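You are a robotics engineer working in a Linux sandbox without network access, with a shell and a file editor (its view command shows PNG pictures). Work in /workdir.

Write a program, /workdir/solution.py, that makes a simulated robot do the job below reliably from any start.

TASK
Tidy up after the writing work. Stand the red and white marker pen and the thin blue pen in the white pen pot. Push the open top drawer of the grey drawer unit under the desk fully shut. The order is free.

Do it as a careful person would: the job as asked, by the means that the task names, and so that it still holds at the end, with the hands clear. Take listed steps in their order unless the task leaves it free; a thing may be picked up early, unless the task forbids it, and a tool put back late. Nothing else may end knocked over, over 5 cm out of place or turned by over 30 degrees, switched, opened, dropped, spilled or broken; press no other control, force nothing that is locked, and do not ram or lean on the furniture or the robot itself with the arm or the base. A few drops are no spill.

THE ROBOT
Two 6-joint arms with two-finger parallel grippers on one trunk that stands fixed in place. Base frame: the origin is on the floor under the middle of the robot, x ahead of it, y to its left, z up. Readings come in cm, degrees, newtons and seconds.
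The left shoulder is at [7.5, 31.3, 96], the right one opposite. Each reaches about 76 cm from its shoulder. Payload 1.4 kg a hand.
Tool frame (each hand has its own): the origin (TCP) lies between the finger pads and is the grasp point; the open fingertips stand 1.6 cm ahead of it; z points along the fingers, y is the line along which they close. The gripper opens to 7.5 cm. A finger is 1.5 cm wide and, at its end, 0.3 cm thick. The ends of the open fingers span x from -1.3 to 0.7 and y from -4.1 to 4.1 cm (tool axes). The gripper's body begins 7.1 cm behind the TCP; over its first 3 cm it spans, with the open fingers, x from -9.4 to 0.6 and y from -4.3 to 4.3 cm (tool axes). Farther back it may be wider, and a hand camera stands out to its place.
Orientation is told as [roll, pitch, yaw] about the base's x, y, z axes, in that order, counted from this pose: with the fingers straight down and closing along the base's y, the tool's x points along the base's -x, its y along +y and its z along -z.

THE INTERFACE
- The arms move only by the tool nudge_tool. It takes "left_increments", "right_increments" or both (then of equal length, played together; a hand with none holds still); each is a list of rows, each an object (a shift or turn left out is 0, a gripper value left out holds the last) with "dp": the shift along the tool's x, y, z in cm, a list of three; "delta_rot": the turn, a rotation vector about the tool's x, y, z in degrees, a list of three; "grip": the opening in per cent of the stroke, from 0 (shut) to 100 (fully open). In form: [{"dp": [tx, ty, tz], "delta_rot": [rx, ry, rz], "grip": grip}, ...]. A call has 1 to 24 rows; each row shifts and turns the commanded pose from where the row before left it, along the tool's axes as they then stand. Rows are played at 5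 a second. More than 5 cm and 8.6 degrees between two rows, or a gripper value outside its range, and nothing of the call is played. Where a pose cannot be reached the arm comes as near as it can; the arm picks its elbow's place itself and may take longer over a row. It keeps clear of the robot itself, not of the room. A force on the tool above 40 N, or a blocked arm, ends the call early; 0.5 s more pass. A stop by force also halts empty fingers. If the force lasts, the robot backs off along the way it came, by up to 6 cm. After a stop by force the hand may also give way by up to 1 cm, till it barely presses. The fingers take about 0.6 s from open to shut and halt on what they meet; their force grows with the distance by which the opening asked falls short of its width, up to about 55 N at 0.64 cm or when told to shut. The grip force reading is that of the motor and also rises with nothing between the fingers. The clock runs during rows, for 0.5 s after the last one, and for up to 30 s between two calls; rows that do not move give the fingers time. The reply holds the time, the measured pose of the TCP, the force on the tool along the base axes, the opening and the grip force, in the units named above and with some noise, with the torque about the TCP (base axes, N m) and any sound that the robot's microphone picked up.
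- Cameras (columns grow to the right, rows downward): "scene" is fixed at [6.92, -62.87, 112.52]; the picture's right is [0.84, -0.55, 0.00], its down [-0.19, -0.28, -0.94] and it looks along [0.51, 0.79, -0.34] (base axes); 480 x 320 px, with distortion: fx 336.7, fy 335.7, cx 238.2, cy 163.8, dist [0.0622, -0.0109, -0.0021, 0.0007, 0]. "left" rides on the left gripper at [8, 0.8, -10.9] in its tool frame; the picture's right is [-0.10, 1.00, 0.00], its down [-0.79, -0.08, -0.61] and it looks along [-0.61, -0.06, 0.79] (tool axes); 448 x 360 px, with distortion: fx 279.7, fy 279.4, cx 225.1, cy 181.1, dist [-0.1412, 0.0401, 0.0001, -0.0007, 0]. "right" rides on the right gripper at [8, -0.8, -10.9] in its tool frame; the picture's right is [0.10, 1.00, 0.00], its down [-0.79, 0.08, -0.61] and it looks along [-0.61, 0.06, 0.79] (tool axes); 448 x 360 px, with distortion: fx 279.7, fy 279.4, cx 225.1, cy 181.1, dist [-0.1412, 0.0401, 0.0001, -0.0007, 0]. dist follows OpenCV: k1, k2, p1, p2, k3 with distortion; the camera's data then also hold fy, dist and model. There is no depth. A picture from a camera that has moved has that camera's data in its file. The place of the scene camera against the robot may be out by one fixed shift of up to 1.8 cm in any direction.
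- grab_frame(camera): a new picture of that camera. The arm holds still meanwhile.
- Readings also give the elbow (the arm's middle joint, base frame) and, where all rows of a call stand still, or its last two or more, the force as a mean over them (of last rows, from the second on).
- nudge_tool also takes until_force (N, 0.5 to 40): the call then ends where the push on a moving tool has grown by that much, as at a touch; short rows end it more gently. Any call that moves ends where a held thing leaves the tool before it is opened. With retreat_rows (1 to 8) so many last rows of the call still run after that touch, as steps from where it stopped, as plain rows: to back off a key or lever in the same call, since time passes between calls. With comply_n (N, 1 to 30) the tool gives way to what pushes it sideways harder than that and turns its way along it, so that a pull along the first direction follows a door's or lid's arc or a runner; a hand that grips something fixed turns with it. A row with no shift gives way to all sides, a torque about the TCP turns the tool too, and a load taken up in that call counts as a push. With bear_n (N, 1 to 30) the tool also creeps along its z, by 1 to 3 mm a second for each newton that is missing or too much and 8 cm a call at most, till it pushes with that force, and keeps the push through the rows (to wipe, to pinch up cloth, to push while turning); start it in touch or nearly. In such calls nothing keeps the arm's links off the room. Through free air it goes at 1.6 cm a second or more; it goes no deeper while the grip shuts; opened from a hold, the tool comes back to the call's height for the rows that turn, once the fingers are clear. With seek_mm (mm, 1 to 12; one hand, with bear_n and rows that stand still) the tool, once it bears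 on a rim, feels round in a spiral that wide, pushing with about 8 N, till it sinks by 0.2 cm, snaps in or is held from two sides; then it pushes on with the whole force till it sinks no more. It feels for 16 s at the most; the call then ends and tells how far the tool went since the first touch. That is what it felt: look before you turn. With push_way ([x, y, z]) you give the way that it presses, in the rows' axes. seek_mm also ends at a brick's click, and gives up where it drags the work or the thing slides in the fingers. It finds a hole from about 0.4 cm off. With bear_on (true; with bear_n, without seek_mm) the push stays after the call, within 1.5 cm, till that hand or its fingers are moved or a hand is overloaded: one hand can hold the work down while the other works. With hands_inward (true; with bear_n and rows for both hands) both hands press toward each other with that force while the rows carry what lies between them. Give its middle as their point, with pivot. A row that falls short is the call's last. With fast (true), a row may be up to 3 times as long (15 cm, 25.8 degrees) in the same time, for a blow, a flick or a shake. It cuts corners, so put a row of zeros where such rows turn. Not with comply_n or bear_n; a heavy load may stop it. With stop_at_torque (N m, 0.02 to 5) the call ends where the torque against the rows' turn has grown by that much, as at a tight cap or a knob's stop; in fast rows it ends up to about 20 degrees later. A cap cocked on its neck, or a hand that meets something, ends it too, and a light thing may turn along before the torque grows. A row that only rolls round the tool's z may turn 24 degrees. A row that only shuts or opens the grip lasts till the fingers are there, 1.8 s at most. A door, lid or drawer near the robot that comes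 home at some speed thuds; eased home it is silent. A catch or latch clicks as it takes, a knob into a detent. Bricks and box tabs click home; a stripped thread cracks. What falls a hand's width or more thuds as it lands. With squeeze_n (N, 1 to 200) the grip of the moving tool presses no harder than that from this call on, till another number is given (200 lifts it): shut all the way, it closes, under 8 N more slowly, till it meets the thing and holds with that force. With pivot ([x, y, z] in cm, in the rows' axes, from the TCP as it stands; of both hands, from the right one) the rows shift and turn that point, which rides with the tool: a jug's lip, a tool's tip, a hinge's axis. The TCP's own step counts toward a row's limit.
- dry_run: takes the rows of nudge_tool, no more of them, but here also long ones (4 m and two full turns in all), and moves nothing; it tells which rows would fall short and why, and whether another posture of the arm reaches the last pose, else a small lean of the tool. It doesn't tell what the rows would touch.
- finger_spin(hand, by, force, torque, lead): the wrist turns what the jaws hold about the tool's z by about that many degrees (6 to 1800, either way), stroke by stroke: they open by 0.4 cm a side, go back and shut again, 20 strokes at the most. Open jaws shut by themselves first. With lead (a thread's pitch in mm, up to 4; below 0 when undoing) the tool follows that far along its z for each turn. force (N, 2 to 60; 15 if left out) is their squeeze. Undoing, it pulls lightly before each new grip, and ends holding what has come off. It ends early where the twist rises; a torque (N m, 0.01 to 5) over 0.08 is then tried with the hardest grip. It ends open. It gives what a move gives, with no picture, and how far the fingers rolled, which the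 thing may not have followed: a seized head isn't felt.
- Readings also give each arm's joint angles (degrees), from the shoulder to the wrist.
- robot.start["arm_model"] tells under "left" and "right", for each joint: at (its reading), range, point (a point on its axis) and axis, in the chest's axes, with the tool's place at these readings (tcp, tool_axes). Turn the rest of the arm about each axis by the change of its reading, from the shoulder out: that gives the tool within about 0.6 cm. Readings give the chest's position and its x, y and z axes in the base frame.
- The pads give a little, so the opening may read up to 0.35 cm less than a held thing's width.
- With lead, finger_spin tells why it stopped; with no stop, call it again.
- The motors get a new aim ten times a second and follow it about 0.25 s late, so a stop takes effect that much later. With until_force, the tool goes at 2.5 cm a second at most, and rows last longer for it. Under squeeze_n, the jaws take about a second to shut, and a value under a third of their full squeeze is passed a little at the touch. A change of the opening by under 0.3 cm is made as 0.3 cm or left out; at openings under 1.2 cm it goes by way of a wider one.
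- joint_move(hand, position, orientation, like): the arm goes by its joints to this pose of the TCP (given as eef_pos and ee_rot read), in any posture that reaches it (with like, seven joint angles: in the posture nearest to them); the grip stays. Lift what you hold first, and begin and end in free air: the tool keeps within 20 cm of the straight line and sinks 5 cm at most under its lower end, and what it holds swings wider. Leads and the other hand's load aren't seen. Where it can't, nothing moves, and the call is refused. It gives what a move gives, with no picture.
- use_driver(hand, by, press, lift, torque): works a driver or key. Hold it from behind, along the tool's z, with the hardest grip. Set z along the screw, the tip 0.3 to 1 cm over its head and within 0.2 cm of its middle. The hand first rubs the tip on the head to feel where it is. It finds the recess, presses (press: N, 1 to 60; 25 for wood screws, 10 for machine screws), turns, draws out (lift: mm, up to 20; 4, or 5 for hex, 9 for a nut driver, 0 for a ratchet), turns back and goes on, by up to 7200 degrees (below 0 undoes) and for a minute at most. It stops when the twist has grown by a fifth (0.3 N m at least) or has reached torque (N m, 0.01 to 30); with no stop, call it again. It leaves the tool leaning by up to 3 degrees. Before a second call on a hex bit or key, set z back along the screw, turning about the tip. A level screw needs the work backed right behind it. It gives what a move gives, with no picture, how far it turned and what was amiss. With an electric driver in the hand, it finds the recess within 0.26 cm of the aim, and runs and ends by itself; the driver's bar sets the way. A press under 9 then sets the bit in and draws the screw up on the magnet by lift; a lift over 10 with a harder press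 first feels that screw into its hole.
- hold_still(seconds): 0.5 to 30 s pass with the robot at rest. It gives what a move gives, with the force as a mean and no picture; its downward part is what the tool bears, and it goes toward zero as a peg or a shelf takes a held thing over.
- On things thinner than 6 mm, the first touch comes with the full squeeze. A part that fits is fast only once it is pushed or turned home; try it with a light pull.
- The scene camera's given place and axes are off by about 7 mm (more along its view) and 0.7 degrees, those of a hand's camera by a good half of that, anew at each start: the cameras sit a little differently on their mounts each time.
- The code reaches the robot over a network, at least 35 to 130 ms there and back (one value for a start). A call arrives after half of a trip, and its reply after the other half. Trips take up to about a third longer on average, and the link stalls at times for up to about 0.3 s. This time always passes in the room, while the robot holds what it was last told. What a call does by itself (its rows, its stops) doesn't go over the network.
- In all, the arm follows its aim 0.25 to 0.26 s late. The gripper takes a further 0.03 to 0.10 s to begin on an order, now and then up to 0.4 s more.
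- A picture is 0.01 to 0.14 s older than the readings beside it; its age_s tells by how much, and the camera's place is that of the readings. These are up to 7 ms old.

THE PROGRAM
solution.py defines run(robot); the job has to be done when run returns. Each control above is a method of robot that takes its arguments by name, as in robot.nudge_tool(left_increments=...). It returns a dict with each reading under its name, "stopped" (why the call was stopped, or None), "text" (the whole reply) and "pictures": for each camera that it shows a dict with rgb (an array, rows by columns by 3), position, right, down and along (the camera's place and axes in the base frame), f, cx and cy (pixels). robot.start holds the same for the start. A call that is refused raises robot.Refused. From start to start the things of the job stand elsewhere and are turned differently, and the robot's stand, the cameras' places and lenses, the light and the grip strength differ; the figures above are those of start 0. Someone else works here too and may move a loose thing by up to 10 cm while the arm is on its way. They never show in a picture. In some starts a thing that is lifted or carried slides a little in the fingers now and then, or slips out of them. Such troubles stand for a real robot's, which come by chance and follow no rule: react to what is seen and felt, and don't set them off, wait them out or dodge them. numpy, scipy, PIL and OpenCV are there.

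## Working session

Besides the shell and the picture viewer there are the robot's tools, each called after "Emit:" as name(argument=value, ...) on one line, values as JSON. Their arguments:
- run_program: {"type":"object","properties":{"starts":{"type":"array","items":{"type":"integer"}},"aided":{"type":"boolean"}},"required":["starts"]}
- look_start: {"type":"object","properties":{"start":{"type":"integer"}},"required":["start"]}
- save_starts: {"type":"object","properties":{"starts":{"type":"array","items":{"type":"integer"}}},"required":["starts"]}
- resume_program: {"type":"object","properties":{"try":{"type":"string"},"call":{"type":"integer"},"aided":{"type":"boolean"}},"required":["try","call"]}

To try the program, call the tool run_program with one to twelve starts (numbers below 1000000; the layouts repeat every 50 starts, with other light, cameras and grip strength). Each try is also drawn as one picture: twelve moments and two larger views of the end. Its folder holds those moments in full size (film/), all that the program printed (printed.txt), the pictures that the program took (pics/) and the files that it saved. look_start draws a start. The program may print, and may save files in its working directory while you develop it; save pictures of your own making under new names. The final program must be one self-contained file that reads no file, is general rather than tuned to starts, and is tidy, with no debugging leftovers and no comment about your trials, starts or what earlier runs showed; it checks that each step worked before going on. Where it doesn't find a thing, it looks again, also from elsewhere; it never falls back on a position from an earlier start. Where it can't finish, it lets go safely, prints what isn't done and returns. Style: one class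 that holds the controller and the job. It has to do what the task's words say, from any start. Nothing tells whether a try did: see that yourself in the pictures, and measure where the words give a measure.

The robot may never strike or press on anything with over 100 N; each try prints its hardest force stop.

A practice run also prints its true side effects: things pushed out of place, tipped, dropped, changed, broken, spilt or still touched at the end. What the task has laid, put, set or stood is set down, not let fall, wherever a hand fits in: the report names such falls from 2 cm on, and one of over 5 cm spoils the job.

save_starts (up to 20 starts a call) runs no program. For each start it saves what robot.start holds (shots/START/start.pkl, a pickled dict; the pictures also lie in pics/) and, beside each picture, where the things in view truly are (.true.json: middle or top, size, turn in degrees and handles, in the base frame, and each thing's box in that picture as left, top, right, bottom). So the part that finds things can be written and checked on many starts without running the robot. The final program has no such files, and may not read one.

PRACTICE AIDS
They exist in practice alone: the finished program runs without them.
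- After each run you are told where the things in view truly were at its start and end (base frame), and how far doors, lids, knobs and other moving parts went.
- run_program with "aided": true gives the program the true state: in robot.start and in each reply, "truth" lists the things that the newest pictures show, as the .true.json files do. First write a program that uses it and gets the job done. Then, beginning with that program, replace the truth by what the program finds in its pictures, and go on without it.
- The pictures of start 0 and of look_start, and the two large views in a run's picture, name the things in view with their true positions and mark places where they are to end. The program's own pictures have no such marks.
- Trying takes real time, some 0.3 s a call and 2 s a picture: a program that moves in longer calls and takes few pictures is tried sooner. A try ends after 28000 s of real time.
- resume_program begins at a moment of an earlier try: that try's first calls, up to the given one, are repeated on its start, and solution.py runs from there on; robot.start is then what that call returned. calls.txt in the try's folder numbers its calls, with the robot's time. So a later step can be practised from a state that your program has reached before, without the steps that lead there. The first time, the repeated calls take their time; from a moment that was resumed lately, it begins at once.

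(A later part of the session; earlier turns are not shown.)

```bash
cd /workdir && cat src/b_see.py
```

```text
    # ------------------------------------------------------------------ pictures

    def look(self, hand):
        """Take a picture with a hand's camera."""
        return self.make_view(hand, self.robot.grab_frame(camera=hand)["pictures"][hand])

    def mount_of(self, hand, picture):
        """The place and the axes of a hand's camera in its tool's frame."""
        tcp, axes = self.read_pose(hand)
        left, _, right = np.linalg.svd(np.array([picture["right"], picture["down"], picture["along"]], float).T)
        return axes.T @ (np.array(picture["position"], float) - tcp), axes.T @ left @ right

    def make_view(self, hand, picture):
        """Straighten a picture, and note its colours and where the robot hides the room."""
        lens = np.array([[picture["f"], 0, picture["cx"]], [0, picture.get("fy", picture["f"]), picture["cy"]],
                         [0, 0, 1.0]])
        view = SimpleNamespace(hand=hand, focal=picture["f"] * ZOOM,
                               middle=(lens[:2, 2] + BORDER) * ZOOM)
        straight = np.array([[view.focal, 0, view.middle[0]], [0, view.focal, view.middle[1]], [0, 0, 1.0]])
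        height, width = picture["rgb"].shape[:2]
        size = (int((width + 2 * BORDER) * ZOOM), int((height + 2 * BORDER) * ZOOM))
        columns, rows = cv2.initUndistortRectifyMap(lens, np.array(picture.get("dist", [0.0] * 5), float), None,
                                                    straight, size, cv2.CV_32FC1)
        view.rgb = cv2.remap(np.ascontiguousarray(picture["rgb"]), columns, rows, cv2.INTER_CUBIC,
                             borderMode=cv2.BORDER_REPLICATE)
        view.colours = self.colour_maps(view.rgb)

        view.mount, view.motors = self.mount_of(hand, picture), self.inverse(hand, *self.read_pose(hand))
        self.place_camera(view, self.joint_error[hand], self.mount_error[hand])

        hidden = ((columns < 1) | (columns > width - 2) | (rows < 1) | (rows > height - 2)).astype(np.uint8)
        tcp, axes = self.pose(hand)
        half = self.gap(hand) / 2
        finger = np.array([(0.7, 0, 1.6), (-1, 0, 1.6), (0.7, 0.4, 1.6), (0.7, 0, -7.1), (0.7, 3.4, -6.4),
                           (-9.4, 0, -7), (-9.4, 3.4, -6.4)]) + (0, half, 0)
        body = np.array([(x, y * (half + 3.2), z) for x in (0.7, -9.4) for y in (-1, 1) for z in (-6.6, -9.5)])
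        own = np.zeros_like(hidden)
        for part in (finger, finger * (1, -1, 1), body):
            cv2.fillConvexPoly(own, cv2.convexHull(self.project(view, tcp + part @ axes.T)[0].astype(np.int32)), 1)
        hidden |= cv2.dilate(own, cv2.getStructuringElement(cv2.MORPH_ELLIPSE, (21, 21)))
        view.free = np.where(hidden, 0, np.inf).astype(np.float32)
        other = OTHER[hand]
        centres, radii = self.spheres(other, self.joints(other), self.gap(other))
        for pixel, depth, radius in zip(*self.project(view, centres), radii):
            if depth > radius + 1:
                disc = np.zeros_like(hidden)
                cv2.circle(disc, pixel.astype(int).tolist(), int((radius + 0.5) / depth * view.focal), 1, -1)
                np.minimum(view.free, depth - radius, out=view.free, where=disc > 0)
        return view

    @staticmethod
    def colour_maps(rgb):
        """How much each pixel has of each colour, from 0 to 1."""
        red, green, blue = np.moveaxis(cv2.GaussianBlur(rgb.astype(np.float32), (0, 0), 0.8), -1, 0)
        most, least = np.maximum(np.maximum(red, green), blue), np.minimum(np.minimum(red, green), blue)
        patch = np.ones((35, 35), np.uint8)

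        def ramp(values, low, high):
            return np.clip((values - low) / (high - low), 0, 1)

        def unmirrored(share):
            """The glass shows a dimmer twin beside each thing."""
            return share * ramp(most / (cv2.dilate(most * (share > 0.5), patch) + 1), 0.48, 0.66)

        redness, blueness = (red - np.maximum(green, blue)) / (red + 40), (blue - np.maximum(green, red)) / (blue + 40)
        white = ramp(least, 55, 115) * ramp((most - least) / (most + 1), 0.36, 0.22)
        return np.stack([unmirrored(ramp(redness, 0.28, 0.44)), unmirrored(ramp(blueness, 0.10, 0.24)),
                         white, unmirrored(white), ramp(cv2.morphologyEx(most, cv2.MORPH_TOPHAT, patch), 15, 45),
                         np.maximum(redness, 0), np.maximum(blueness, 0)], -1)

    def place_camera(self, view, joint_error, mount_error):
        tcp, axes = self.forward(view.hand, view.motors + joint_error)
        view.position = tcp + axes @ (view.mount[0] + mount_error[3:])
        view.axes = axes @ self.turn(mount_error[:3]) @ view.mount[1]

    @staticmethod
    def project(view, points):
        """Pixels and depths of points."""
        local = (points - view.position) @ view.axes
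        depth = local[..., 2]
        return local[..., :2] / np.maximum(depth, 0.3)[..., None] * view.focal + view.middle, depth

    def onto_level(self, view, pixels, height):
        """Where the rays of pixels meet a level plane."""
        rays = np.column_stack([(pixels - view.middle) / view.focal, np.ones(len(pixels))]) @ view.axes.T
        return view.position + rays * ((height - view.position[2]) / np.minimum(rays[:, 2], -1e-3))[:, None]

    def behind_pot(self, eye, points):
        """Which points the pot's wall hides from an eye."""
        start, rays = eye - self.pot, points - eye
        square = (rays[..., :2] ** 2).sum(-1) + 1e-9
        nearest = -(rays[..., :2] @ start[:2]) / square
        chord = nearest ** 2 - (start[:2] @ start[:2] - POT_RADIUS ** 2) / square
        shares = nearest + np.multiply.outer((-1, 1), np.sqrt(np.maximum(chord, 0)))
        return (chord > 0) & ((shares > 0) & (shares < 1) & (start[2] + shares * rays[..., 2] < POT_HEIGHT + 0.2)).any(0)

    # ------------------------------------------------------------------ calibration

    def matched_rays(self, views):
        """Rays to the same spots from pairs of views: (first view, second view, its ray, its ray)."""
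        finder, found = cv2.SIFT_create(nfeatures=1200, contrastThreshold=0.012), []
        for view in views:
            grey = (255 * (cv2.cvtColor(view.rgb, cv2.COLOR_RGB2GRAY) / 255.0) ** 0.7).astype(np.uint8)
            spots, looks = finder.detectAndCompute(grey, cv2.erode(np.isinf(view.free).astype(np.uint8),
                                                                    np.ones((7, 7), np.uint8)))
            if looks is None:
                spots, looks = [], np.zeros((0, 128), np.float32)
            pixels = np.array([spot.pt for spot in spots]).reshape(-1, 2) - 0.25
            found.append(((pixels - view.middle) / view.focal, np.sqrt(looks / looks.sum(1, keepdims=True))))
        pairs = []
        for a, b in itertools.combinations(range(len(views)), 2):
            if min(len(found[a][0]), len(found[b][0])) < 8:
                continue
            unlike = np.sqrt(np.maximum(2 - 2 * found[a][1] @ found[b][1].T, 0))
            best, second = np.partition(unlike, 1, axis=1)[:, :2].T
            partner = unlike.argmin(1)
            own = np.flatnonzero((best < 0.8 * second) & (unlike.argmin(0)[partner] == np.arange(len(partner))))
            rays = [self.unit(np.column_stack([spots, np.ones(len(spots))]))
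                    for spots in (found[a][0][own], found[b][0][partner[own]])]
            across = self.unit(views[b].position - views[a].position)
            miss = np.cross(rays[0] @ views[a].axes.T, rays[1] @ views[b].axes.T) @ across
            keep = self.random.permutation(np.flatnonzero(np.abs(miss) < 0.15))[:80]
            if len(keep) >= 6:
                pairs.append((np.full(len(keep), a), np.full(len(keep), b), rays[0][keep], rays[1][keep]))
        return [np.concatenate(column) for column in zip(*pairs)]

    def calibrate(self, views):
        """Find the joints' and the camera mounts' errors, so that rays to the same spots meet.

        Each view may also be off by a little of its own, for the play in the joints.
        Returns how many pairs of rays meet in the end.
        """
        matches = self.matched_rays(views)
        if not matches:
            return 0
        first, second, first_rays, second_rays = matches
        spread = np.concatenate([([1.5] * 5 + [2.5] + [0.3] * 3 + [0.25] * 3) * 2,
                                 ([0.15] * 3 + [0.1] * 3) * len(views)])
        errors, rows, close = np.zeros(len(spread)), np.arange(len(first))[:, None], 0
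        for scale in np.concatenate([np.geomspace(25, 1, 22), np.ones(4)]):
            positions, axes, slopes = [], [], np.zeros((len(views), 6, len(spread)))
            for index, view in enumerate(views):
                own, play = 12 * HANDS.index(view.hand), 24 + 6 * index
                placed = []
                for nudge in np.vstack([np.eye(12) * 1e-3, np.zeros(12)]):
                    self.place_camera(view, *np.split(errors[own:own + 12] + nudge, 2))
                    placed.append((view.position, view.axes))
                turned = Rotation.from_matrix([nudged @ view.axes.T for _, nudged in placed[:12]])
                slopes[index, :3, own:own + 12] = turned.as_rotvec(degrees=True).T * 1e3
                slopes[index, 3:, own:own + 12] = np.array([moved - view.position for moved, _ in placed[:12]]).T * 1e3
                slopes[index, :, play:play + 6] = np.eye(6)
                view.position = view.position + errors[play + 3:play + 6]
                view.axes = self.turn(errors[play:play + 3]) @ view.axes
                positions.append(view.position)
                axes.append(view.axes)
            positions, axes = np.array(positions), np.array(axes)
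            a, b = np.einsum("nij,nj->ni", axes[first], first_rays), np.einsum("nij,nj->ni", axes[second], second_rays)
            across, normal = positions[second] - positions[first], np.cross(a, b)
            about_a, about_b = np.cross(b, across), np.cross(across, a)
            to_pixels = (views[0].focal / ZOOM / np.sqrt((about_a ** 2 + about_b ** 2).sum(1)))[:, None]
            miss = (across * normal).sum(1) * to_pixels[:, 0]
            by_view = np.zeros((len(first), len(views) * 6))
            by_view[rows, 6 * first[:, None] + np.arange(6)] = np.hstack([np.radians(np.cross(a, about_a)), -normal])
            by_view[rows, 6 * second[:, None] + np.arange(6)] = np.hstack([np.radians(np.cross(b, about_b)), normal])
            slope = by_view * to_pixels @ slopes.reshape(-1, len(spread))
            weight = 1 / (1 + (miss / scale) ** 2) ** 2 / scale ** 2
            errors -= np.linalg.solve(slope.T * weight @ slope + np.diag(spread ** -2.0),
                                      slope.T @ (weight * miss) + errors / spread ** 2)
            close = int((np.abs(miss) < 1).sum())
        for index, hand in enumerate(HANDS):
            self.joint_error[hand], self.mount_error[hand] = np.split(errors[12 * index:12 * index + 12], 2)
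        return close

    # ------------------------------------------------------------------ finding things

    def sample(self, view, points, colours, hidden_by_pot=False):
        """The colour values at points, and which of the points the view can see."""
        pixels, depths = self.project(view, points)
        columns = np.clip(pixels[..., 0] + 0.5, 0, view.free.shape[1] - 1).astype(int)
        rows = np.clip(pixels[..., 1] + 0.5, 0, view.free.shape[0] - 1).astype(int)
        seen = (depths > 1) & (depths < view.free[rows, columns])
        if hidden_by_pot and self.pot is not None:
            seen &= ~self.behind_pot(view.position, points)
        return view.colours[rows, columns, colours], seen

    def agreement(self, views, probes, hidden_by_pot=False):
        """How well the views agree with a model in each of many places, from 0 to 1.

        probes(view) gives groups of (points for each place, colour, whether it should show there).
        Returns the overall agreement, the agreement of the worst group in sight, and the share
        of the coloured groups that are in sight.
        """
        hits, counts = 0.0, 0.0
        for view in views:
            points, colours, wanted = zip(*probes(view))
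            sizes, wanted = np.array([group.shape[1] for group in points]), np.array(wanted)
            values, seen = self.sample(view, np.concatenate(points, 1), np.repeat(colours, sizes), hidden_by_pot)
            right = np.where(np.repeat(wanted, sizes), values, 1 - values) * seen
            hits = hits + np.add.reduceat(right, np.cumsum(sizes) - sizes, 1) / sizes
            counts = counts + np.add.reduceat(seen.astype(float), np.cumsum(sizes) - sizes, 1) / sizes
        fits = (hits + 0.02) / (counts + 0.04)
        overall = (fits[:, wanted].mean(1) + fits[:, ~wanted].mean(1)) / 2
        return overall, np.where(counts > 0.3, fits, 1).min(1), (counts[:, wanted] > 0.3).mean(1)

    def best_place(self, judge, start, spread, trust=0.0):
        """Search round a start for the place that judge(places) rates best.

        With trust, a place counts the less the farther it is from the start.
        """
        start, spread = np.array(start, float), np.array(spread, float)
        middle, width = start, spread
        for _ in range(7):
            places = middle + width * self.random.standard_normal((160, len(start)))
            away = (((places - start) / np.maximum(spread, 1e-9)) ** 2).sum(1)
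            best = places[np.argsort(trust * away - judge(places)[0])[:20]]
            middle, width = best.mean(0), 0.3 * width + 0.8 * best.std(0)
        fit, worst, seen = (float(value[0]) for value in judge(middle[None]))
        return SimpleNamespace(place=middle, fit=fit, worst=worst, seen=seen)

    def pen_points(self, view, middles, directions):
        """A function that gives points round a pen as a view sees it, the blur there, and how the pen faces it.

        The function takes distances along the pen, to its side and toward the camera.
        """
        sight = view.position - middles
        distance, toward = np.linalg.norm(sight, axis=1, keepdims=True), (sight * directions).sum(1, keepdims=True)
        facing = self.unit(sight - toward * directions)
        aside = np.cross(directions, facing)

        def points(along, sideways, forward):
            along, sideways, forward = (values[..., None] for values in np.broadcast_arrays(along, sideways, forward))
            return middles[:, None] + along * directions[:, None] + sideways * aside[:, None] + forward * facing[:, None]

        return points, 0.15 + 2.0 * ZOOM * distance / view.focal, toward / distance

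    def lying_agreement(self, views, name):
        """A judge of places (x, y, height of the desk, azimuth) of a lying pen."""
        pen = PENS[name]

        def probes(view, places):
            points, blur, toward = self.pen_points(view, places[:, :3] + pen.radius * UP, self.level(places[:, 3]))
            groups = []
            for start, end, colour, wanted in pen.bands:
                along, sideways = self.grid(np.linspace(start, end, 5), np.array([-0.6, 0, 0.6]))
                groups.append((points(along, sideways * pen.radius, np.sqrt(1 - sideways ** 2) * pen.radius),
                               colour, wanted))
            for start, end, colour, wanted in pen.bands[1:]:
                if wanted and colour != PALE:
                    groups += [(points(np.linspace(start, end, 4), side * (pen.radius + blur), 0.0), colour, False)
                               for side in (-1, 1)]
            for side, (start, end, colour, _) in ((-1, pen.bands[0]), (1, pen.bands[-1])):
                if colour != PALE:
                    beyond = (end if side > 0 else start) + side * (blur + np.array([0.1, 0.4, 0.8]))
                    groups.append((points(beyond, 0.0, -np.sign(side * toward) * pen.radius), colour, False))
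            return groups

        return lambda places: self.agreement(views, lambda view: probes(view, places), hidden_by_pot=True)

    def ridge_agreement(self, views, name, middles, directions):
        """The agreement with a pen that is off the desk, where shade and glare leave only a ridge of its tint.

        Returns the agreement, the strength of the ridge, and the share of its tinted places that are in sight.
        """
        pen, sums = PENS[name], 0.0
        along = np.array(pen.tinted + pen.plain, float)
        tinted = np.arange(len(along)) < len(pen.tinted)
        for view in views:
            points, blur, toward = self.pen_points(view, middles, directions)
            end_on = (np.abs(along) >= pen.half) * np.clip(3 * np.sign(along) * toward, -1, 1)
            forward = pen.radius * np.where(tinted, 0.85 * (1 - np.maximum(end_on, 0)), 0.85 - 1.7 * np.maximum(end_on, 0))
            values, seen = self.sample(view, np.stack(
                [points(along, side * pen.radius / 2, forward) for side in (-1, 1)]
                + [points(along, side * (pen.radius + blur), forward) for side in (-1, 1)]), pen.tint)
            ridge = np.maximum(values[:2].mean(0) - values[2:].max(0), 0)
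            ridge, seen = ridge / (ridge + 0.08), seen.all(0)
            sums = sums + np.stack([ridge * seen @ tinted, seen @ (1.0 * tinted), ridge * seen @ ~tinted, seen @ (1.0 * ~tinted)])
        strength = sums[0] / (sums[1] + 1)
        return strength - 0.5 * sums[2] / (sums[3] + 1), strength, sums[1] / len(pen.tinted) / len(views)

    def find_lying(self, views, name, height_spread=0.0):
        """Search the whole desk for a lying pen. Returns the best place, or None."""
        pen, seeds = PENS[name], []
        for view in views:
            mask = ((view.colours[..., pen.colour] > 0.5) & (view.free > 0)).astype(np.uint8)
            _, _, sizes, pixels = cv2.connectedComponentsWithStats(cv2.dilate(mask, np.ones((3, 3), np.uint8)))
            spots = self.onto_level(view, pixels[1:], self.desk + pen.radius)
            areas = sizes[1:, cv2.CC_STAT_AREA] * (np.linalg.norm(spots - view.position, axis=1) / view.focal) ** 2
            for spot in spots[(areas > 1.5) & (areas < 30) & (spots[:, 0] < 100) & (np.abs(spots[:, 1]) < 70)]:
                if all(np.linalg.norm(spot - seed) > 0.8 for seed in seeds):
                    seeds.append(spot)
        if not seeds:
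            return None
        index, azimuth, shift = self.grid(np.arange(len(seeds)), np.arange(0, 360, 10.0), np.array([-1.5, 0, 1.5]))
        middles = np.array(seeds)[index] - (pen.patch + shift)[:, None] * self.level(azimuth)
        places = np.column_stack([middles[:, :2], np.full(len(index), self.desk), azimuth])
        judge = self.lying_agreement(views, name)
        fits, found = judge(places)[0], []
        for _ in range(4):
            start = places[fits.argmax()]
            found.append(self.best_place(judge, start, (0.7, 0.7, height_spread, 6)))
            fits[(np.linalg.norm(places[:, :2] - start[:2], axis=1) < 5)
                 & (np.cos(np.radians(places[:, 3] - start[3])) > 0)] = 0
        best = max(found, key=lambda candidate: candidate.fit)
        return best if self.convincing(best) else None

    def standing_axes(self, name, places):
        """Middles and directions of a pen in the pot at places (x, y at the floor, x, y at the rim, way up)."""
        pen = PENS[name]
        feet, necks = (np.column_stack([spots / np.maximum(np.hypot(*spots.T) / (POT_INSIDE - pen.radius), 1)[:, None],
                                        np.full(len(places), height)])
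                       for spots, height in ((places[:, :2], POT_FLOOR + 0.2), (places[:, 2:4], POT_HEIGHT)))
        upward = self.unit(necks - feet)
        return self.pot + feet + pen.half * upward, upward * places[:, 4:]

    def find_standing(self, views, name):
        """Search the pot for a pen. Returns the best place, or None."""
        def judge(places):
            return self.ridge_agreement(views, name, *self.standing_axes(name, places))

        places = np.column_stack([self.random.uniform(-3.3, 3.3, (8000, 4)), self.random.choice((-1, 1), 8000)])
        best = max((self.best_place(judge, start, (0.6, 0.6, 0.4, 0.4, 0)) for start in places[np.argsort(-judge(places)[0])[:4]]),
                   key=lambda candidate: candidate.fit)
        return best if best.fit > 0.25 else None

    def measure_held(self, view):
        """See how the held pen sits in the fingers, and note it. Returns whether it was seen."""
        held, half = self.held, PENS[self.held.name].half
        tcp, axes = self.pose(held.hand)
        length = held.tip @ held.way - FINGERTIP @ held.way

        def shifted(places):
            slide, across, swing = places.T
            ways = self.turn(np.outer(swing, (0, 1, 0))) @ held.way
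            pivots = held.tip - length * held.way + np.outer(across, np.cross((0, 1, 0), held.way))
            return pivots + (length + slide)[:, None] * ways, ways

        def judge(places):
            tips, ways = shifted(places)
            return self.ridge_agreement([view], held.name, tcp + (tips - half * ways) @ axes.T, held.end * -ways @ axes.T)

        near = self.best_place(judge, (0, 0, 0), (1.0, 0.5, 7), trust=0.008)
        places = np.column_stack(self.grid(np.arange(-6, 3, 0.7), np.arange(-1, 1.1, 0.5), np.arange(-90, 91, 3.0)))
        far = self.best_place(judge, places[judge(places)[0].argmax()], (0.5, 0.3, 2))
        found = far if far.fit > near.fit + 0.15 else near
        if found.fit > 0.35:
            held.tip, held.way = (values[0] for values in shifted(found.place[None]))
        return found.fit > 0.35

    def track_pot(self, views):
        """Bring the pot's place up to date; it is forgotten if the views show that it has gone."""
        found = self.best_place(self.pot_agreement(views), self.pot, (0.8, 0.8, 0), trust=0.004)
        if found.seen < 0.6:
            return
        if not self.convincing(found):
            found = self.find_pot(views)
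        shift = None if found is None else found.place - self.pot
        self.standing = {name: (middle + shift, direction) for name, (middle, direction) in self.standing.items()
                         if found}
        self.pot = found and found.place

    def track_lying(self, views, name):
        """Bring a lying pen's place up to date; it is forgotten if the views do not show it."""
        start = np.array([*self.lying[name][:2], self.desk, self.lying[name][3]])
        for chosen in (views[:1], views):
            found = self.best_place(self.lying_agreement(chosen, name), start, (0.8, 0.8, 0, 6), trust=0.004)
            if not self.convincing(found):
                found = self.find_lying(chosen, name)
            if found:
                self.lying[name] = found.place
                return
        del self.lying[name]

    @staticmethod
    def convincing(found, seen=0.6):
        return found.fit > 0.62 + 0.18 * found.seen and found.worst > 0.3 and found.seen >= seen

    def pot_agreement(self, views):
        """A judge of places (x, y, height of the desk) of the upright pot."""
        def judge(places):
            def probes(view):
                sight = view.position - places
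                facing = np.degrees(np.arctan2(sight[:, 1], sight[:, 0]))[:, None]
                outside = POT_RADIUS + 0.15 + 2.0 * ZOOM * np.linalg.norm(sight, axis=1)[:, None] / view.focal
                flank = np.degrees(np.arccos(np.minimum(outside / np.hypot(sight[:, :1], sight[:, 1:2]), 1)))

                def points(azimuth, radius, height):
                    azimuth, radius, height = np.broadcast_arrays(facing + azimuth, radius, height)
                    return places[:, None] + radius[..., None] * self.level(azimuth) + height[..., None] * UP

                quarter, heights = np.linspace(-40, 40, 7), np.linspace(1.5, POT_HEIGHT - 0.5, 7)
                groups = [(points(side + quarter, POT_RADIUS - 0.15, POT_HEIGHT - 0.15), WHITE, True)
                          for side in (0, 90, 180, 270)]
                groups.append((points(quarter * 1.7, POT_RADIUS - 0.3, 0.6), WHITE, True))
                groups.append((points(np.repeat(quarter * 1.5, 3), POT_RADIUS - 0.2, np.tile([2, 3.5, 5], 7)),
                               WHITE, True))
                groups += [(points(side * flank, outside, heights), WHITE, False) for side in (-1, 1)]
                groups.append((points(180 + quarter * 1.6, outside, POT_HEIGHT + 0.3), WHITE, False))
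                groups.append((points(quarter * 1.6, outside, -0.3), WHITE, False))
                return groups

            return self.agreement(views, probes)

        return judge

    def find_pot(self, views, height_spread=0.0):
        """Search the whole desk for the upright pot. Returns the best place, or None."""
        x, y = self.grid(np.arange(36, 90, 1.5), np.arange(-45, 50, 1.5))
        places, judge = np.column_stack([x, y, np.full(len(x), self.desk)]), self.pot_agreement(views)
        fits, found = judge(places)[0], []
        for _ in range(3):
            start = places[fits.argmax()]
            found.append(self.best_place(judge, start, (1, 1, height_spread)))
            fits[np.linalg.norm(places - start, axis=1) < 6] = 0
        best = max(found, key=lambda candidate: candidate.fit)
        return best if self.convincing(best) else None

    def find_drawer(self, views):
        """The place of the open drawer (x of its face, y of its middle, z of its top), or None."""
        width, depth = np.linspace(-1, 1, 15) * (FRONT_HALF_WIDTH - 0.7), np.linspace(4, 11, 5)
        groups = [([(FRONT_THICKNESS / 2, y, 0) for y in width], True),
                  ([(0, y, z) for y in width for z in (-4, 1.5 - FRONT_HEIGHT)], True),
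                  ([(0, y, -2.5 - FRONT_HEIGHT) for y in width], False)]
        for side in (-1, 1):
            ear, box = side * FRONT_HALF_WIDTH, side * BOX_HALF_WIDTH
            groups += [([(x, ear - side * y, 0) for x in (0.4, 1.3) for y in (0.6, 1.5, 2.5)], True),
                       ([(x, ear + side * y, 0) for x in (0.0, 0.9, 1.8) for y in (0.8, 1.6)], False),
                       ([(FRONT_THICKNESS + x, ear - side * y, 0) for x in (0.8, 1.6) for y in (0, 1, 2)], False),
                       ([(x, box - side * y, -2) for x in depth for y in (0.7, 2)], True),
                       ([(x, box + side * 1.5, -2) for x in depth], False)]

        def judge(places):
            return self.agreement(views, lambda view: [(places[:, None] + np.array(points), WHITE, wanted)
                                                       for points, wanted in groups])

        places = np.column_stack(self.grid(np.arange(15, 52, 1.0), np.arange(-30, 31, 1.5),
                                           self.desk - np.array([16, 19, 22])))
        best = self.best_place(judge, places[judge(places)[0].argmax()], (1, 1, 1.5))
        return best if best.fit > 0.72 else None

    def find_edge(self, views):
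        """The x of the desk's front edge: the dark glass begins there against all that lies below."""
        x, y = np.arange(25, 62, 0.2), np.arange(-35, 36, 1.0)
        points = np.stack(np.broadcast_arrays(x[:, None], y, self.desk - 0.7), -1)
        steps = np.zeros(len(x) - 6)
        for view in views:
            pixels, depths = self.project(view, points)
            pixels = pixels.astype(np.float32)
            grey = cv2.remap(view.rgb.max(-1), pixels[..., 0], pixels[..., 1], cv2.INTER_LINEAR).astype(float)
            seen = (depths > 1) & (depths < cv2.remap(view.free, pixels[..., 0], pixels[..., 1], cv2.INTER_NEAREST))
            steps += (np.clip(np.log((grey[:-6] + 20) / (grey[6:] + 20)), -1, 1) * seen[:-6] * seen[6:]).sum(1)
        return float(x[3 + np.convolve(steps, np.ones(5), "same").argmax()])
```

```bash
cd /workdir && cat src/c_plan.py
```

```text
    # ------------------------------------------------------------------ planning

    def pen_axes(self):
        """Middle and direction of each pen that lies on the desk or stands in the pot."""
        lying = {name: (place[:3] + PENS[name].radius * UP, self.level(place[3])) for name, place in self.lying.items()}
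        return {**lying, **self.standing}

    def drawer_distance(self, points):
        local = points - self.drawer
        return np.minimum(self.box_distance(local, (0, -FRONT_HALF_WIDTH, -60), (100, FRONT_HALF_WIDTH, 0)),
                          self.box_distance(local, (-HANDLE_DEPTH, -HANDLE_HALF_WIDTH, -7), (0, HANDLE_HALF_WIDTH, -4)))

    def obstacles(self, points):
        """Distances of points from everything that is known of the room, by name."""
        room = {"robot": np.minimum(*(self.box_distance(points, *box) for box in ROBOT_BOXES)),
                "desk": self.box_distance(points, (self.edge, -200, self.desk - DESK_THICKNESS), (200, 200, self.desk)),
                "clutter": self.box_distance(points, (self.edge + CLEAR_DEPTH, -200, self.desk),
                                             (200, 200, self.desk + CLUTTER_HEIGHT))}
        if self.drawer is not None:
            room["drawer"] = self.drawer_distance(points)
        if self.pot is not None:
            local = points - self.pot
            beyond = np.stack([np.hypot(local[..., 0], local[..., 1]) - POT_RADIUS, local[..., 2] - POT_HEIGHT])
            room["pot"] = np.hypot(*np.maximum(beyond, 0)) + np.minimum(beyond.max(0), 0)
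        for name, (middle, direction) in self.pen_axes().items():
            reach = (PENS[name].half - PENS[name].radius) * direction
            room[name] = self.segment_distance(points, middle - reach, middle + reach) - PENS[name].radius
        return room

    def arm_distance(self, hand, points, postures):
        """Distances of points from an arm in any of these postures."""
        centres, radii = self.spheres(hand, np.atleast_2d(postures), STROKE / 2)
        coarse = np.r_[FINGER_SPHERES - 10, FINGER_SPHERES + 7, FINGER_SPHERES + 13, len(radii) - 12:len(radii)]
        centres, radii = centres[:, coarse].reshape(-1, 3), np.tile(np.maximum(radii[coarse], 3.5), len(centres))
        squares = (points ** 2).sum(-1)[..., None] - 2 * points @ centres.T + (centres ** 2).sum(1)
        return (np.sqrt(np.maximum(squares, 0)) - radii).min(-1)

    def pen_spheres(self, hand, joints, held):
        """Centres of spheres along the free part of a held pen."""
        tcp, axes = self.forward(hand, joints)
        along = np.linspace(0.5, 2 * PENS[held.name].half - 0.5, 7)[:, None]
        return tcp[..., None, :] + (held.tip - along * held.way) @ np.swapaxes(axes, -1, -2)

    def clearance(self, hand, joints, gap, without=(), on_desk=False):
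        """The least distance of the arm from the room in each posture; on_desk lets the fingers touch the desk."""
        centres, radii = self.spheres(hand, joints, gap)
        room = self.obstacles(centres)
        if on_desk:
            room["desk"][..., :FINGER_SPHERES] = np.inf
        return np.min([(distances - radii).min(-1) for name, distances in room.items() if name not in without], 0)

    @staticmethod
    def lacking(value, wanted, least):
        """The cost of a value that falls short of what is wanted; below the least it is endless."""
        return np.where(value < least, np.inf, (np.maximum(wanted - value, 0) / (wanted - least)) ** 2)

    def rate(self, hand, joints, clearance_cost):
        """Costs of rows of postures, by their reach and by clearance_cost(the rows that are in reach)."""
        cost = self.lacking(self.joint_margin(hand, joints).min(1), 4, 0)
        reached = np.isfinite(cost)
        if reached.any():
            cost[reached] += clearance_cost(joints[reached])
        return cost

    def plan_path(self, hand, goal):
        """A clear way to these joint angles, as waypoints, or None."""
        start, other = self.joints(hand), OTHER[hand]
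        held = self.held if self.held and self.held.hand == hand else None

        def room_along(joints):
            centres, radii = self.spheres(hand, joints, self.gap(hand))
            room = np.minimum(self.clearance(hand, joints, self.gap(hand)),
                              (self.arm_distance(other, centres, self.joints(other)) - radii).min(-1) - 1)
            if held:
                centres = self.pen_spheres(hand, joints, held)
                around = self.obstacles(centres)
                around["arm"] = self.arm_distance(other, centres, self.joints(other))
                around["edge"] = centres[..., 3:4, 0] - self.edge + 1
                room = np.min([room] + [values.min(-1) - 0.9 for values in around.values()], 0)
            return room

        ends = np.minimum(room_along(np.array([start, goal])), 3.0) - 0.3
        shares, best = np.linspace(0, 1, 14)[:, None], None
        for count, scatter in ((1, 0), (150, 10), (250, 18), (400, 25), (400, 25)):
            noise = self.random.normal(0, scatter, (count, 1, 6)) + self.random.normal(0, scatter / 2, (count, 2, 6))
            noise *= self.random.uniform(0.2, 1, (count, 1, 1))
            steps = np.sort(self.random.uniform(0, 1, (count, 2, 1)), 1) if scatter else np.array([[[1 / 3], [2 / 3]]])
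            vias = np.clip(start + steps * (goal - start) + noise, JOINT_LOW + self.joint_error[hand],
                           JOINT_HIGH + self.joint_error[hand])
            corners = np.concatenate([np.tile(start, (count, 1, 1)), vias, np.tile(goal, (count, 1, 1))], 1)
            joints = (corners[:, :-1, None] + shares * np.diff(corners, axis=1)[:, :, None]).reshape(count, -1, 6)
            tcp = self.forward(hand, joints)[0]
            wanted = np.minimum(3.0, np.minimum(ends[0] + 0.2 * np.linalg.norm(tcp - tcp[:, :1], axis=-1),
                                                ends[1] + 0.2 * np.linalg.norm(tcp - tcp[:, -1:], axis=-1)))
            lack = np.maximum(wanted - room_along(joints), 0).max(1)
            cost = 200 * lack + np.linalg.norm(np.diff(corners, axis=1), axis=-1).sum(1)
            if best is None or cost.min() < best[0]:
                best = cost.min(), lack[cost.argmin()], corners[cost.argmin()]
            if best[1] < 0.2:
                break
        return best[2][1:] if best[1] < 1.2 else None

    def plan_view(self, hand, targets, steepness, busy, across=None):
        """Postures from which the hand's camera sees the targets, the best first.

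        They keep clear of the other arm's busy postures, and the first of these hides no target.
        The camera looks down by about the given steepness, and along the direction across if it can.
        """
        middle, other, (camera, lens) = np.mean(targets, 0), OTHER[hand], self.mount[hand]
        axes = Rotation.from_quat(self.random.standard_normal((60000, 4))).as_matrix()
        aims = self.unit(self.random.uniform((-0.55, -0.5, 1), (0.55, -0.2, 1), (len(axes), 3)))
        eyes = middle - self.random.uniform(22, 52, (len(axes), 1)) * np.einsum("nij,nj->ni", axes @ lens, aims)
        joints = self.inverse(hand, eyes - axes @ camera, axes)
        joints = np.vstack([self.joints(hand), joints[(self.joint_margin(hand, joints) > 1) & (eyes[:, 2] > middle[2])]])
        tcp, axes = self.forward(hand, joints)
        eyes, sight = tcp + axes @ camera, self.unit(middle - tcp - axes @ camera)
        local = (targets - eyes[:, None]) @ axes @ lens
        across_view, down_view = np.abs(local[..., 0]), local[..., 1]
        beyond = np.max([across_view - 0.68 * local[..., 2], -down_view - 0.56 * local[..., 2],
                         down_view + 0.26 * local[..., 2] - 0.6 * np.maximum(across_view - 0.1 * local[..., 2], 0)], 0)
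        cost = np.clip(beyond, 0, 6).sum(1) * 2 + np.linalg.norm(middle - eyes, axis=1) / 10
        cost += ((np.degrees(np.arcsin(-sight[:, 2])) - steepness) / 12) ** 2
        moved = np.linalg.norm(joints - joints[0], axis=1)
        cost += moved / 150 + 1.5 * (moved > 0)
        if across is not None:
            cost += 4 * (1 - np.abs(self.unit(sight * (1, 1, 0)) @ across))
        centres, radii = self.spheres(hand, joints, 0)
        cost += 3 * self.lacking(self.clearance(hand, joints, 0), 8, 3)
        cost += 3 * self.lacking((self.arm_distance(other, centres, [*busy, self.joints(other)]) - radii).min(-1), 12, 5)
        cost += 3 * self.lacking(centres[:, :, 2].min(1) - self.desk - POT_HEIGHT, 6, 3)
        cost += 3 * self.lacking(45 - np.abs(centres[:, :, 1]).max(1), 0, -6)
        centres, radii = (values[FINGER_SPHERES:] for values in self.spheres(other, busy[0], STROKE / 2))
        for target in targets:
            miss = (self.segment_distance(centres, eyes[:, None], target) - radii).min(1)
            cost += np.clip(2 - miss, 0, 3)
        order = np.argsort(cost)[:4]
        return joints[order[np.isfinite(cost[order])]]

    def grip_poses(self, name, places, grips):
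        """Tool poses that pinch a lying pen with the fingertips on the desk, and hover poses over them.

        A grip is (end of the pen, side, tilt, bank about the pen, skew against it).
        """
        pen = PENS[name]
        end, side, tilt, bank, skew = grips.T[..., None]
        free, tilt = -end * self.level(places[..., 3]), np.radians(tilt)
        x, z = side * (free * np.cos(tilt) + UP * np.sin(tilt)), free * np.sin(tilt) - UP * np.cos(tilt)
        axes = self.turn(skew * UP) @ self.turn(bank * free) @ np.stack([x, np.cross(z, x), z], -1)
        corners = 0.85 * np.abs(axes[:, 2, 0]) + (pen.radius + 0.3) * np.abs(axes[:, 2, 1])
        beyond = (corners - pen.radius) / axes[:, 2, 2]
        pinch = places[..., :3] + pen.radius * UP - (pen.half - pen.grip_in) * free
        tcp = pinch + beyond[:, None] * axes[..., 2] - axes @ FINGERTIP
        return tcp, axes, tcp + HOVER * UP + 4 * side * free

    def rate_grips(self, hand, name, places, grips):
        """The cost of each grip on a pen that lies at these places."""
        tcp, axes, hover = self.grip_poses(name, places, grips)
        way = np.stack([tcp, tcp + 4 * UP, (tcp + 4 * UP + hover) / 2, hover], 1)
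        gap = 2 * PENS[name].radius + OPENING
        cost = self.rate(hand, self.inverse(hand, way, axes[:, None]), lambda joints: 8 * self.lacking(
            self.clearance(hand, joints, gap, without=[name], on_desk=True).min(1), 2.5, 0.3))
        _, _, tilt, bank, skew = grips.T
        return cost + (np.maximum(np.abs(tilt) - 15, 0) / 25) ** 2 + 4 * (bank / PENS[name].bank) ** 2 + (skew / 12) ** 2

    @staticmethod
    def hold_of(hand, name, end, side, tilt):
        """Where a pen sits in the tool's frame after a grip: its free tip, and the way toward that tip."""
        pen, tilt = PENS[name], np.radians(tilt)
        way = np.array([side * np.cos(tilt), 0, np.sin(tilt)])
        pinch = FINGERTIP - (pen.radius - 0.85 * abs(np.sin(tilt))) / np.cos(tilt) * UP
        return SimpleNamespace(hand=hand, name=name, end=end, grip=(end, side, np.degrees(tilt)), way=way,
                               tip=pinch + (2 * pen.half - pen.grip_in) * way)

    def entry_tips(self, entries, depths):
        """Where a pen's tip is at these depths below the rim, for entries (x, y off the middle, lean, its azimuth)."""
        drift = self.level(entries[:, 3]) * np.tan(np.radians(entries[:, 2:3])) / 2
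        mouth = self.pot + np.column_stack([entries[:, :2], np.full(len(entries), POT_HEIGHT)])
        return mouth[:, None] - depths[..., None] * UP - np.maximum(depths, 0)[..., None] * drift[:, None]

    def plan_entries(self, name):
        """For each lean of a pen, the entry that keeps it farthest from the wall and the other pen, and its cost.

        The first pen should lean away from the robot, so that it comes to rest out of the second one's way.
        """
        leans = [(0, 0)] + list(itertools.product((7, 14, 20), range(0, 360, 30)))
        offsets = np.vstack([np.zeros((1, 3))] + [size * self.level(np.arange(0, 360, 30)) for size in (1.0, 1.8)])
        entries = np.array([(*offset[:2], *lean) for lean in leans for offset in offsets])
        lean = np.radians(entries[:, 2:3])
        upward = UP * np.cos(lean) + self.level(entries[:, 3]) * np.sin(lean)
        tips = self.entry_tips(entries, np.array([0.1, 3, 6, POT_HEIGHT - POT_FLOOR - 1]))
        shafts = tips[:, :, None] + np.linspace(0, 10.5, 8)[:, None] * upward[:, None, None]
        local = shafts - self.pot
        wall = np.where(local[..., 2] < POT_HEIGHT + 0.5, POT_INSIDE - np.hypot(local[..., 0], local[..., 1]), np.inf)
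        wall -= PENS[name].radius
        cost = 3 * self.lacking(wall[:, 0].min(1), 2.5, 0.5) + 2 * self.lacking(wall.min((1, 2)), 1.5, -0.3)
        for other in set(self.standing) - {name}:
            apart = self.obstacles(shafts)[other].min((1, 2)) - PENS[name].radius
            cost += 4 * self.lacking(np.maximum(apart, -1), 1, -1)
        if set(PENS) - set(self.standing) - {name}:
            cost += 1.5 * (entries[:, 2] < 10) + 1.2 * (1 - self.level(entries[:, 3])[:, 0])
        cost = (cost + (entries[:, 2] / 14) ** 2).reshape(len(leans), -1)
        chosen = np.arange(len(leans)) * len(offsets) + cost.argmin(1)
        return entries[chosen], upward[chosen], cost.min(1)

    def plan_insertion(self, held, entries, near=None):
        """The best way to stand a held pen in the pot: its cost, and the postures over the rim and at the floor."""
        entries, upward, cost = entries
        index, spin, short = self.grid(np.arange(len(entries)), np.arange(0, 360, 10.0), np.array([0, 1.4]))
        down = -upward[index]
        closing = self.unit(np.cross(self.level(spin), down))
        axes = (np.stack([down, closing, np.cross(down, closing)], -1)
                @ np.array([held.way, (0, 1, 0), np.cross(held.way, (0, 1, 0))]))
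        depths = np.column_stack([np.full(len(index), -2.5), np.full(len(index), 3.0), POT_HEIGHT - POT_FLOOR - short])
        tcp = self.entry_tips(entries[index], depths) - (axes @ held.tip)[:, None]
        joints = self.inverse(held.hand, tcp, axes[:, None])
        gap = 2 * PENS[held.name].radius + OPENING / 2

        def crowding(rows):
            hard = self.clearance(held.hand, rows, gap, without=[held.name, *self.standing]).min(1)
            centres, radii = self.spheres(held.hand, rows, gap)
            room = self.obstacles(centres)
            return 5 * self.lacking(hard, 1.5, -0.3) + sum(
                6 * self.lacking(np.maximum((room[name] - radii).min((1, 2)), -1.5), 1.5, -1.5)
                for name in set(self.standing) - {held.name})

        cost = cost[index] + 1.5 * short + self.rate(held.hand, joints, crowding)
        best = (cost + (0 if near is None else np.linalg.norm(joints[:, 0] - near, axis=1) / 25)).argmin()
        return SimpleNamespace(cost=cost[best], joints=joints[best], tcp=tcp[best], axes=axes[best], short=short[best])

    def insertion_costs(self, name):
        """What it costs to stand a pen in the pot from each hold of each hand."""
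        entries = self.plan_entries(name)
        return {(hand, *hold): self.plan_insertion(self.hold_of(hand, name, 1, *hold), entries).cost
                for hand in HANDS for hold in HOLDS}

    def plan_grip(self, name):
        """The best hand and grip for a lying pen, as (hand, grip), or None.

        A grip from which the pen cannot well be stood in the pot counts as one that lays it down anew.
        """
        onward = self.insertion_costs(name)
        relay = min(min(onward.values()), 50) + RELAY_COST
        banks = np.linspace(-1.2, 1.2, 13) * PENS[name].bank
        grips = np.array([(end, *hold, bank, skew) for end in (-1, 1) for hold in HOLDS for bank in banks
                          for skew in (0, -12, 12, -24, 24, -36, 36)], float)
        costs = np.array([self.rate_grips(hand, name, self.lying[name], grips)
                          + [min(onward[hand, side, tilt], relay) for _, side, tilt, _, _ in grips] for hand in HANDS])
        costs += [[sum(3 * np.exp(-np.abs(grip - failed).sum() / 15) for failed in self.failed[hand, name])
                   for grip in grips] for hand in HANDS]
        hand, grip = np.unravel_index(costs.argmin(), costs.shape)
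        return (HANDS[hand], grips[grip]) if np.isfinite(costs.min()) else None

    def plan_relay(self):
        """Where to lay the held pen so that a new grip can stand it in the pot: cost, place and grip."""
        held, pen = self.held, PENS[self.held.name]
        x, y, azimuth = self.grid(self.edge + np.arange(6, 21, 2.5), np.arange(-36, 37, 6.0), np.arange(0, 360, 15.0))
        places = np.column_stack([x, y, np.full(len(x), self.desk), azimuth])
        shafts = places[:, None, :3] + np.linspace(-1, 1, 5)[:, None] * pen.half * self.level(azimuth)[:, None]
        room = self.obstacles(shafts + 0.1 * UP)
        apart = np.min([values.min(1) for name, values in room.items() if name != "desk"], 0)
        cost = 2 * self.lacking(apart, 8, 3.5) + 2 * self.lacking(shafts[..., 0].min(1) - self.edge, 7, 2.5)
        cost += np.linalg.norm(places[:, :2] - self.pose(held.hand)[0][:2], axis=1) / 20
        grips = np.array([(*held.grip, bank, 0) for bank in np.linspace(-0.8, 0.8, 5) * pen.bank])
        laying = np.array([self.rate_grips(held.hand, held.name, places, np.tile(grip, (len(places), 1)))
                           for grip in grips])
        cost += laying.min(0) / 2
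        keep = np.argsort(cost)[:500]
        onward = self.insertion_costs(held.name)
        regrip = np.min([onward[hand, side, tilt] + self.rate_grips(hand, held.name, places[keep], np.tile(
            (end, side, tilt, bank * pen.bank, 0), (len(keep), 1)))
            for hand, side, tilt in sorted(onward, key=onward.get)[:6] for end in (-1, 1) for bank in (-0.5, 0, 0.5)], 0)
        best = keep[(cost[keep] + np.minimum(regrip, 100)).argmin()]
        return SimpleNamespace(cost=cost[best] + regrip[keep == best][0], place=places[best],
                               grip=grips[laying[:, best].argmin()], possible=np.isfinite(cost[best]))

    def plan_push(self):
        """A hand, and its postures that push the drawer's face beside the handle from open to beyond shut."""
        count, shifts = 4000, np.linspace(-4, LONGEST_PUSH, 11)
        first = self.random.uniform((-60, 10, -100), (60, 75, 100), (count, 3))
        last = self.random.uniform((-35, 50, -60), (35, 90, 60), (count, 3))
        angles = first[:, None] + np.clip(shifts / 26, 0, 1)[:, None] * (last - first)[:, None]
        axes = Rotation.from_euler("ZYZ", (angles * (1, -1, 1) + (0, 180, 0)).reshape(-1, 3), degrees=True)
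        axes = axes.as_matrix().reshape(count, -1, 3, 3)
        aside = self.random.choice((-1, 1), count) * self.random.uniform(HANDLE_HALF_WIDTH + 3.5, FRONT_HALF_WIDTH - 4, count)
        tips = self.drawer - 4 * UP + np.stack(np.broadcast_arrays(shifts, aside[:, None], 0), -1)
        plans = []
        for hand in HANDS:
            def crowding(rows):
                centres, radii = self.spheres(hand, rows, 0)
                drawer = self.drawer_distance(centres - np.outer(np.maximum(shifts, 0), (1, 0, 0))[:, None]) - radii
                return (5 * self.lacking(self.clearance(hand, rows, 0, without=["drawer"]).min(1), 5, 0.5)
                        + 3 * self.lacking(drawer[..., FINGER_SPHERES:].min((1, 2)), 4, 0.5)
                        + 3 * self.lacking(drawer[..., TIP_SPHERES:FINGER_SPHERES].min((1, 2)), 0.8, -0.6))

            joints = self.inverse(hand, tips - axes @ FINGERTIP, axes)
            cost = self.rate(hand, joints, crowding) + np.linalg.norm(last - first, axis=1) / 60
            cost += 4 * (1 - axes[:, -1, 0, 2])
            plans.append((cost.min(), hand, joints[cost.argmin()]))
        cost, hand, joints = min(plans, key=lambda plan: plan[0])
        return (hand, joints) if np.isfinite(cost) else None
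```

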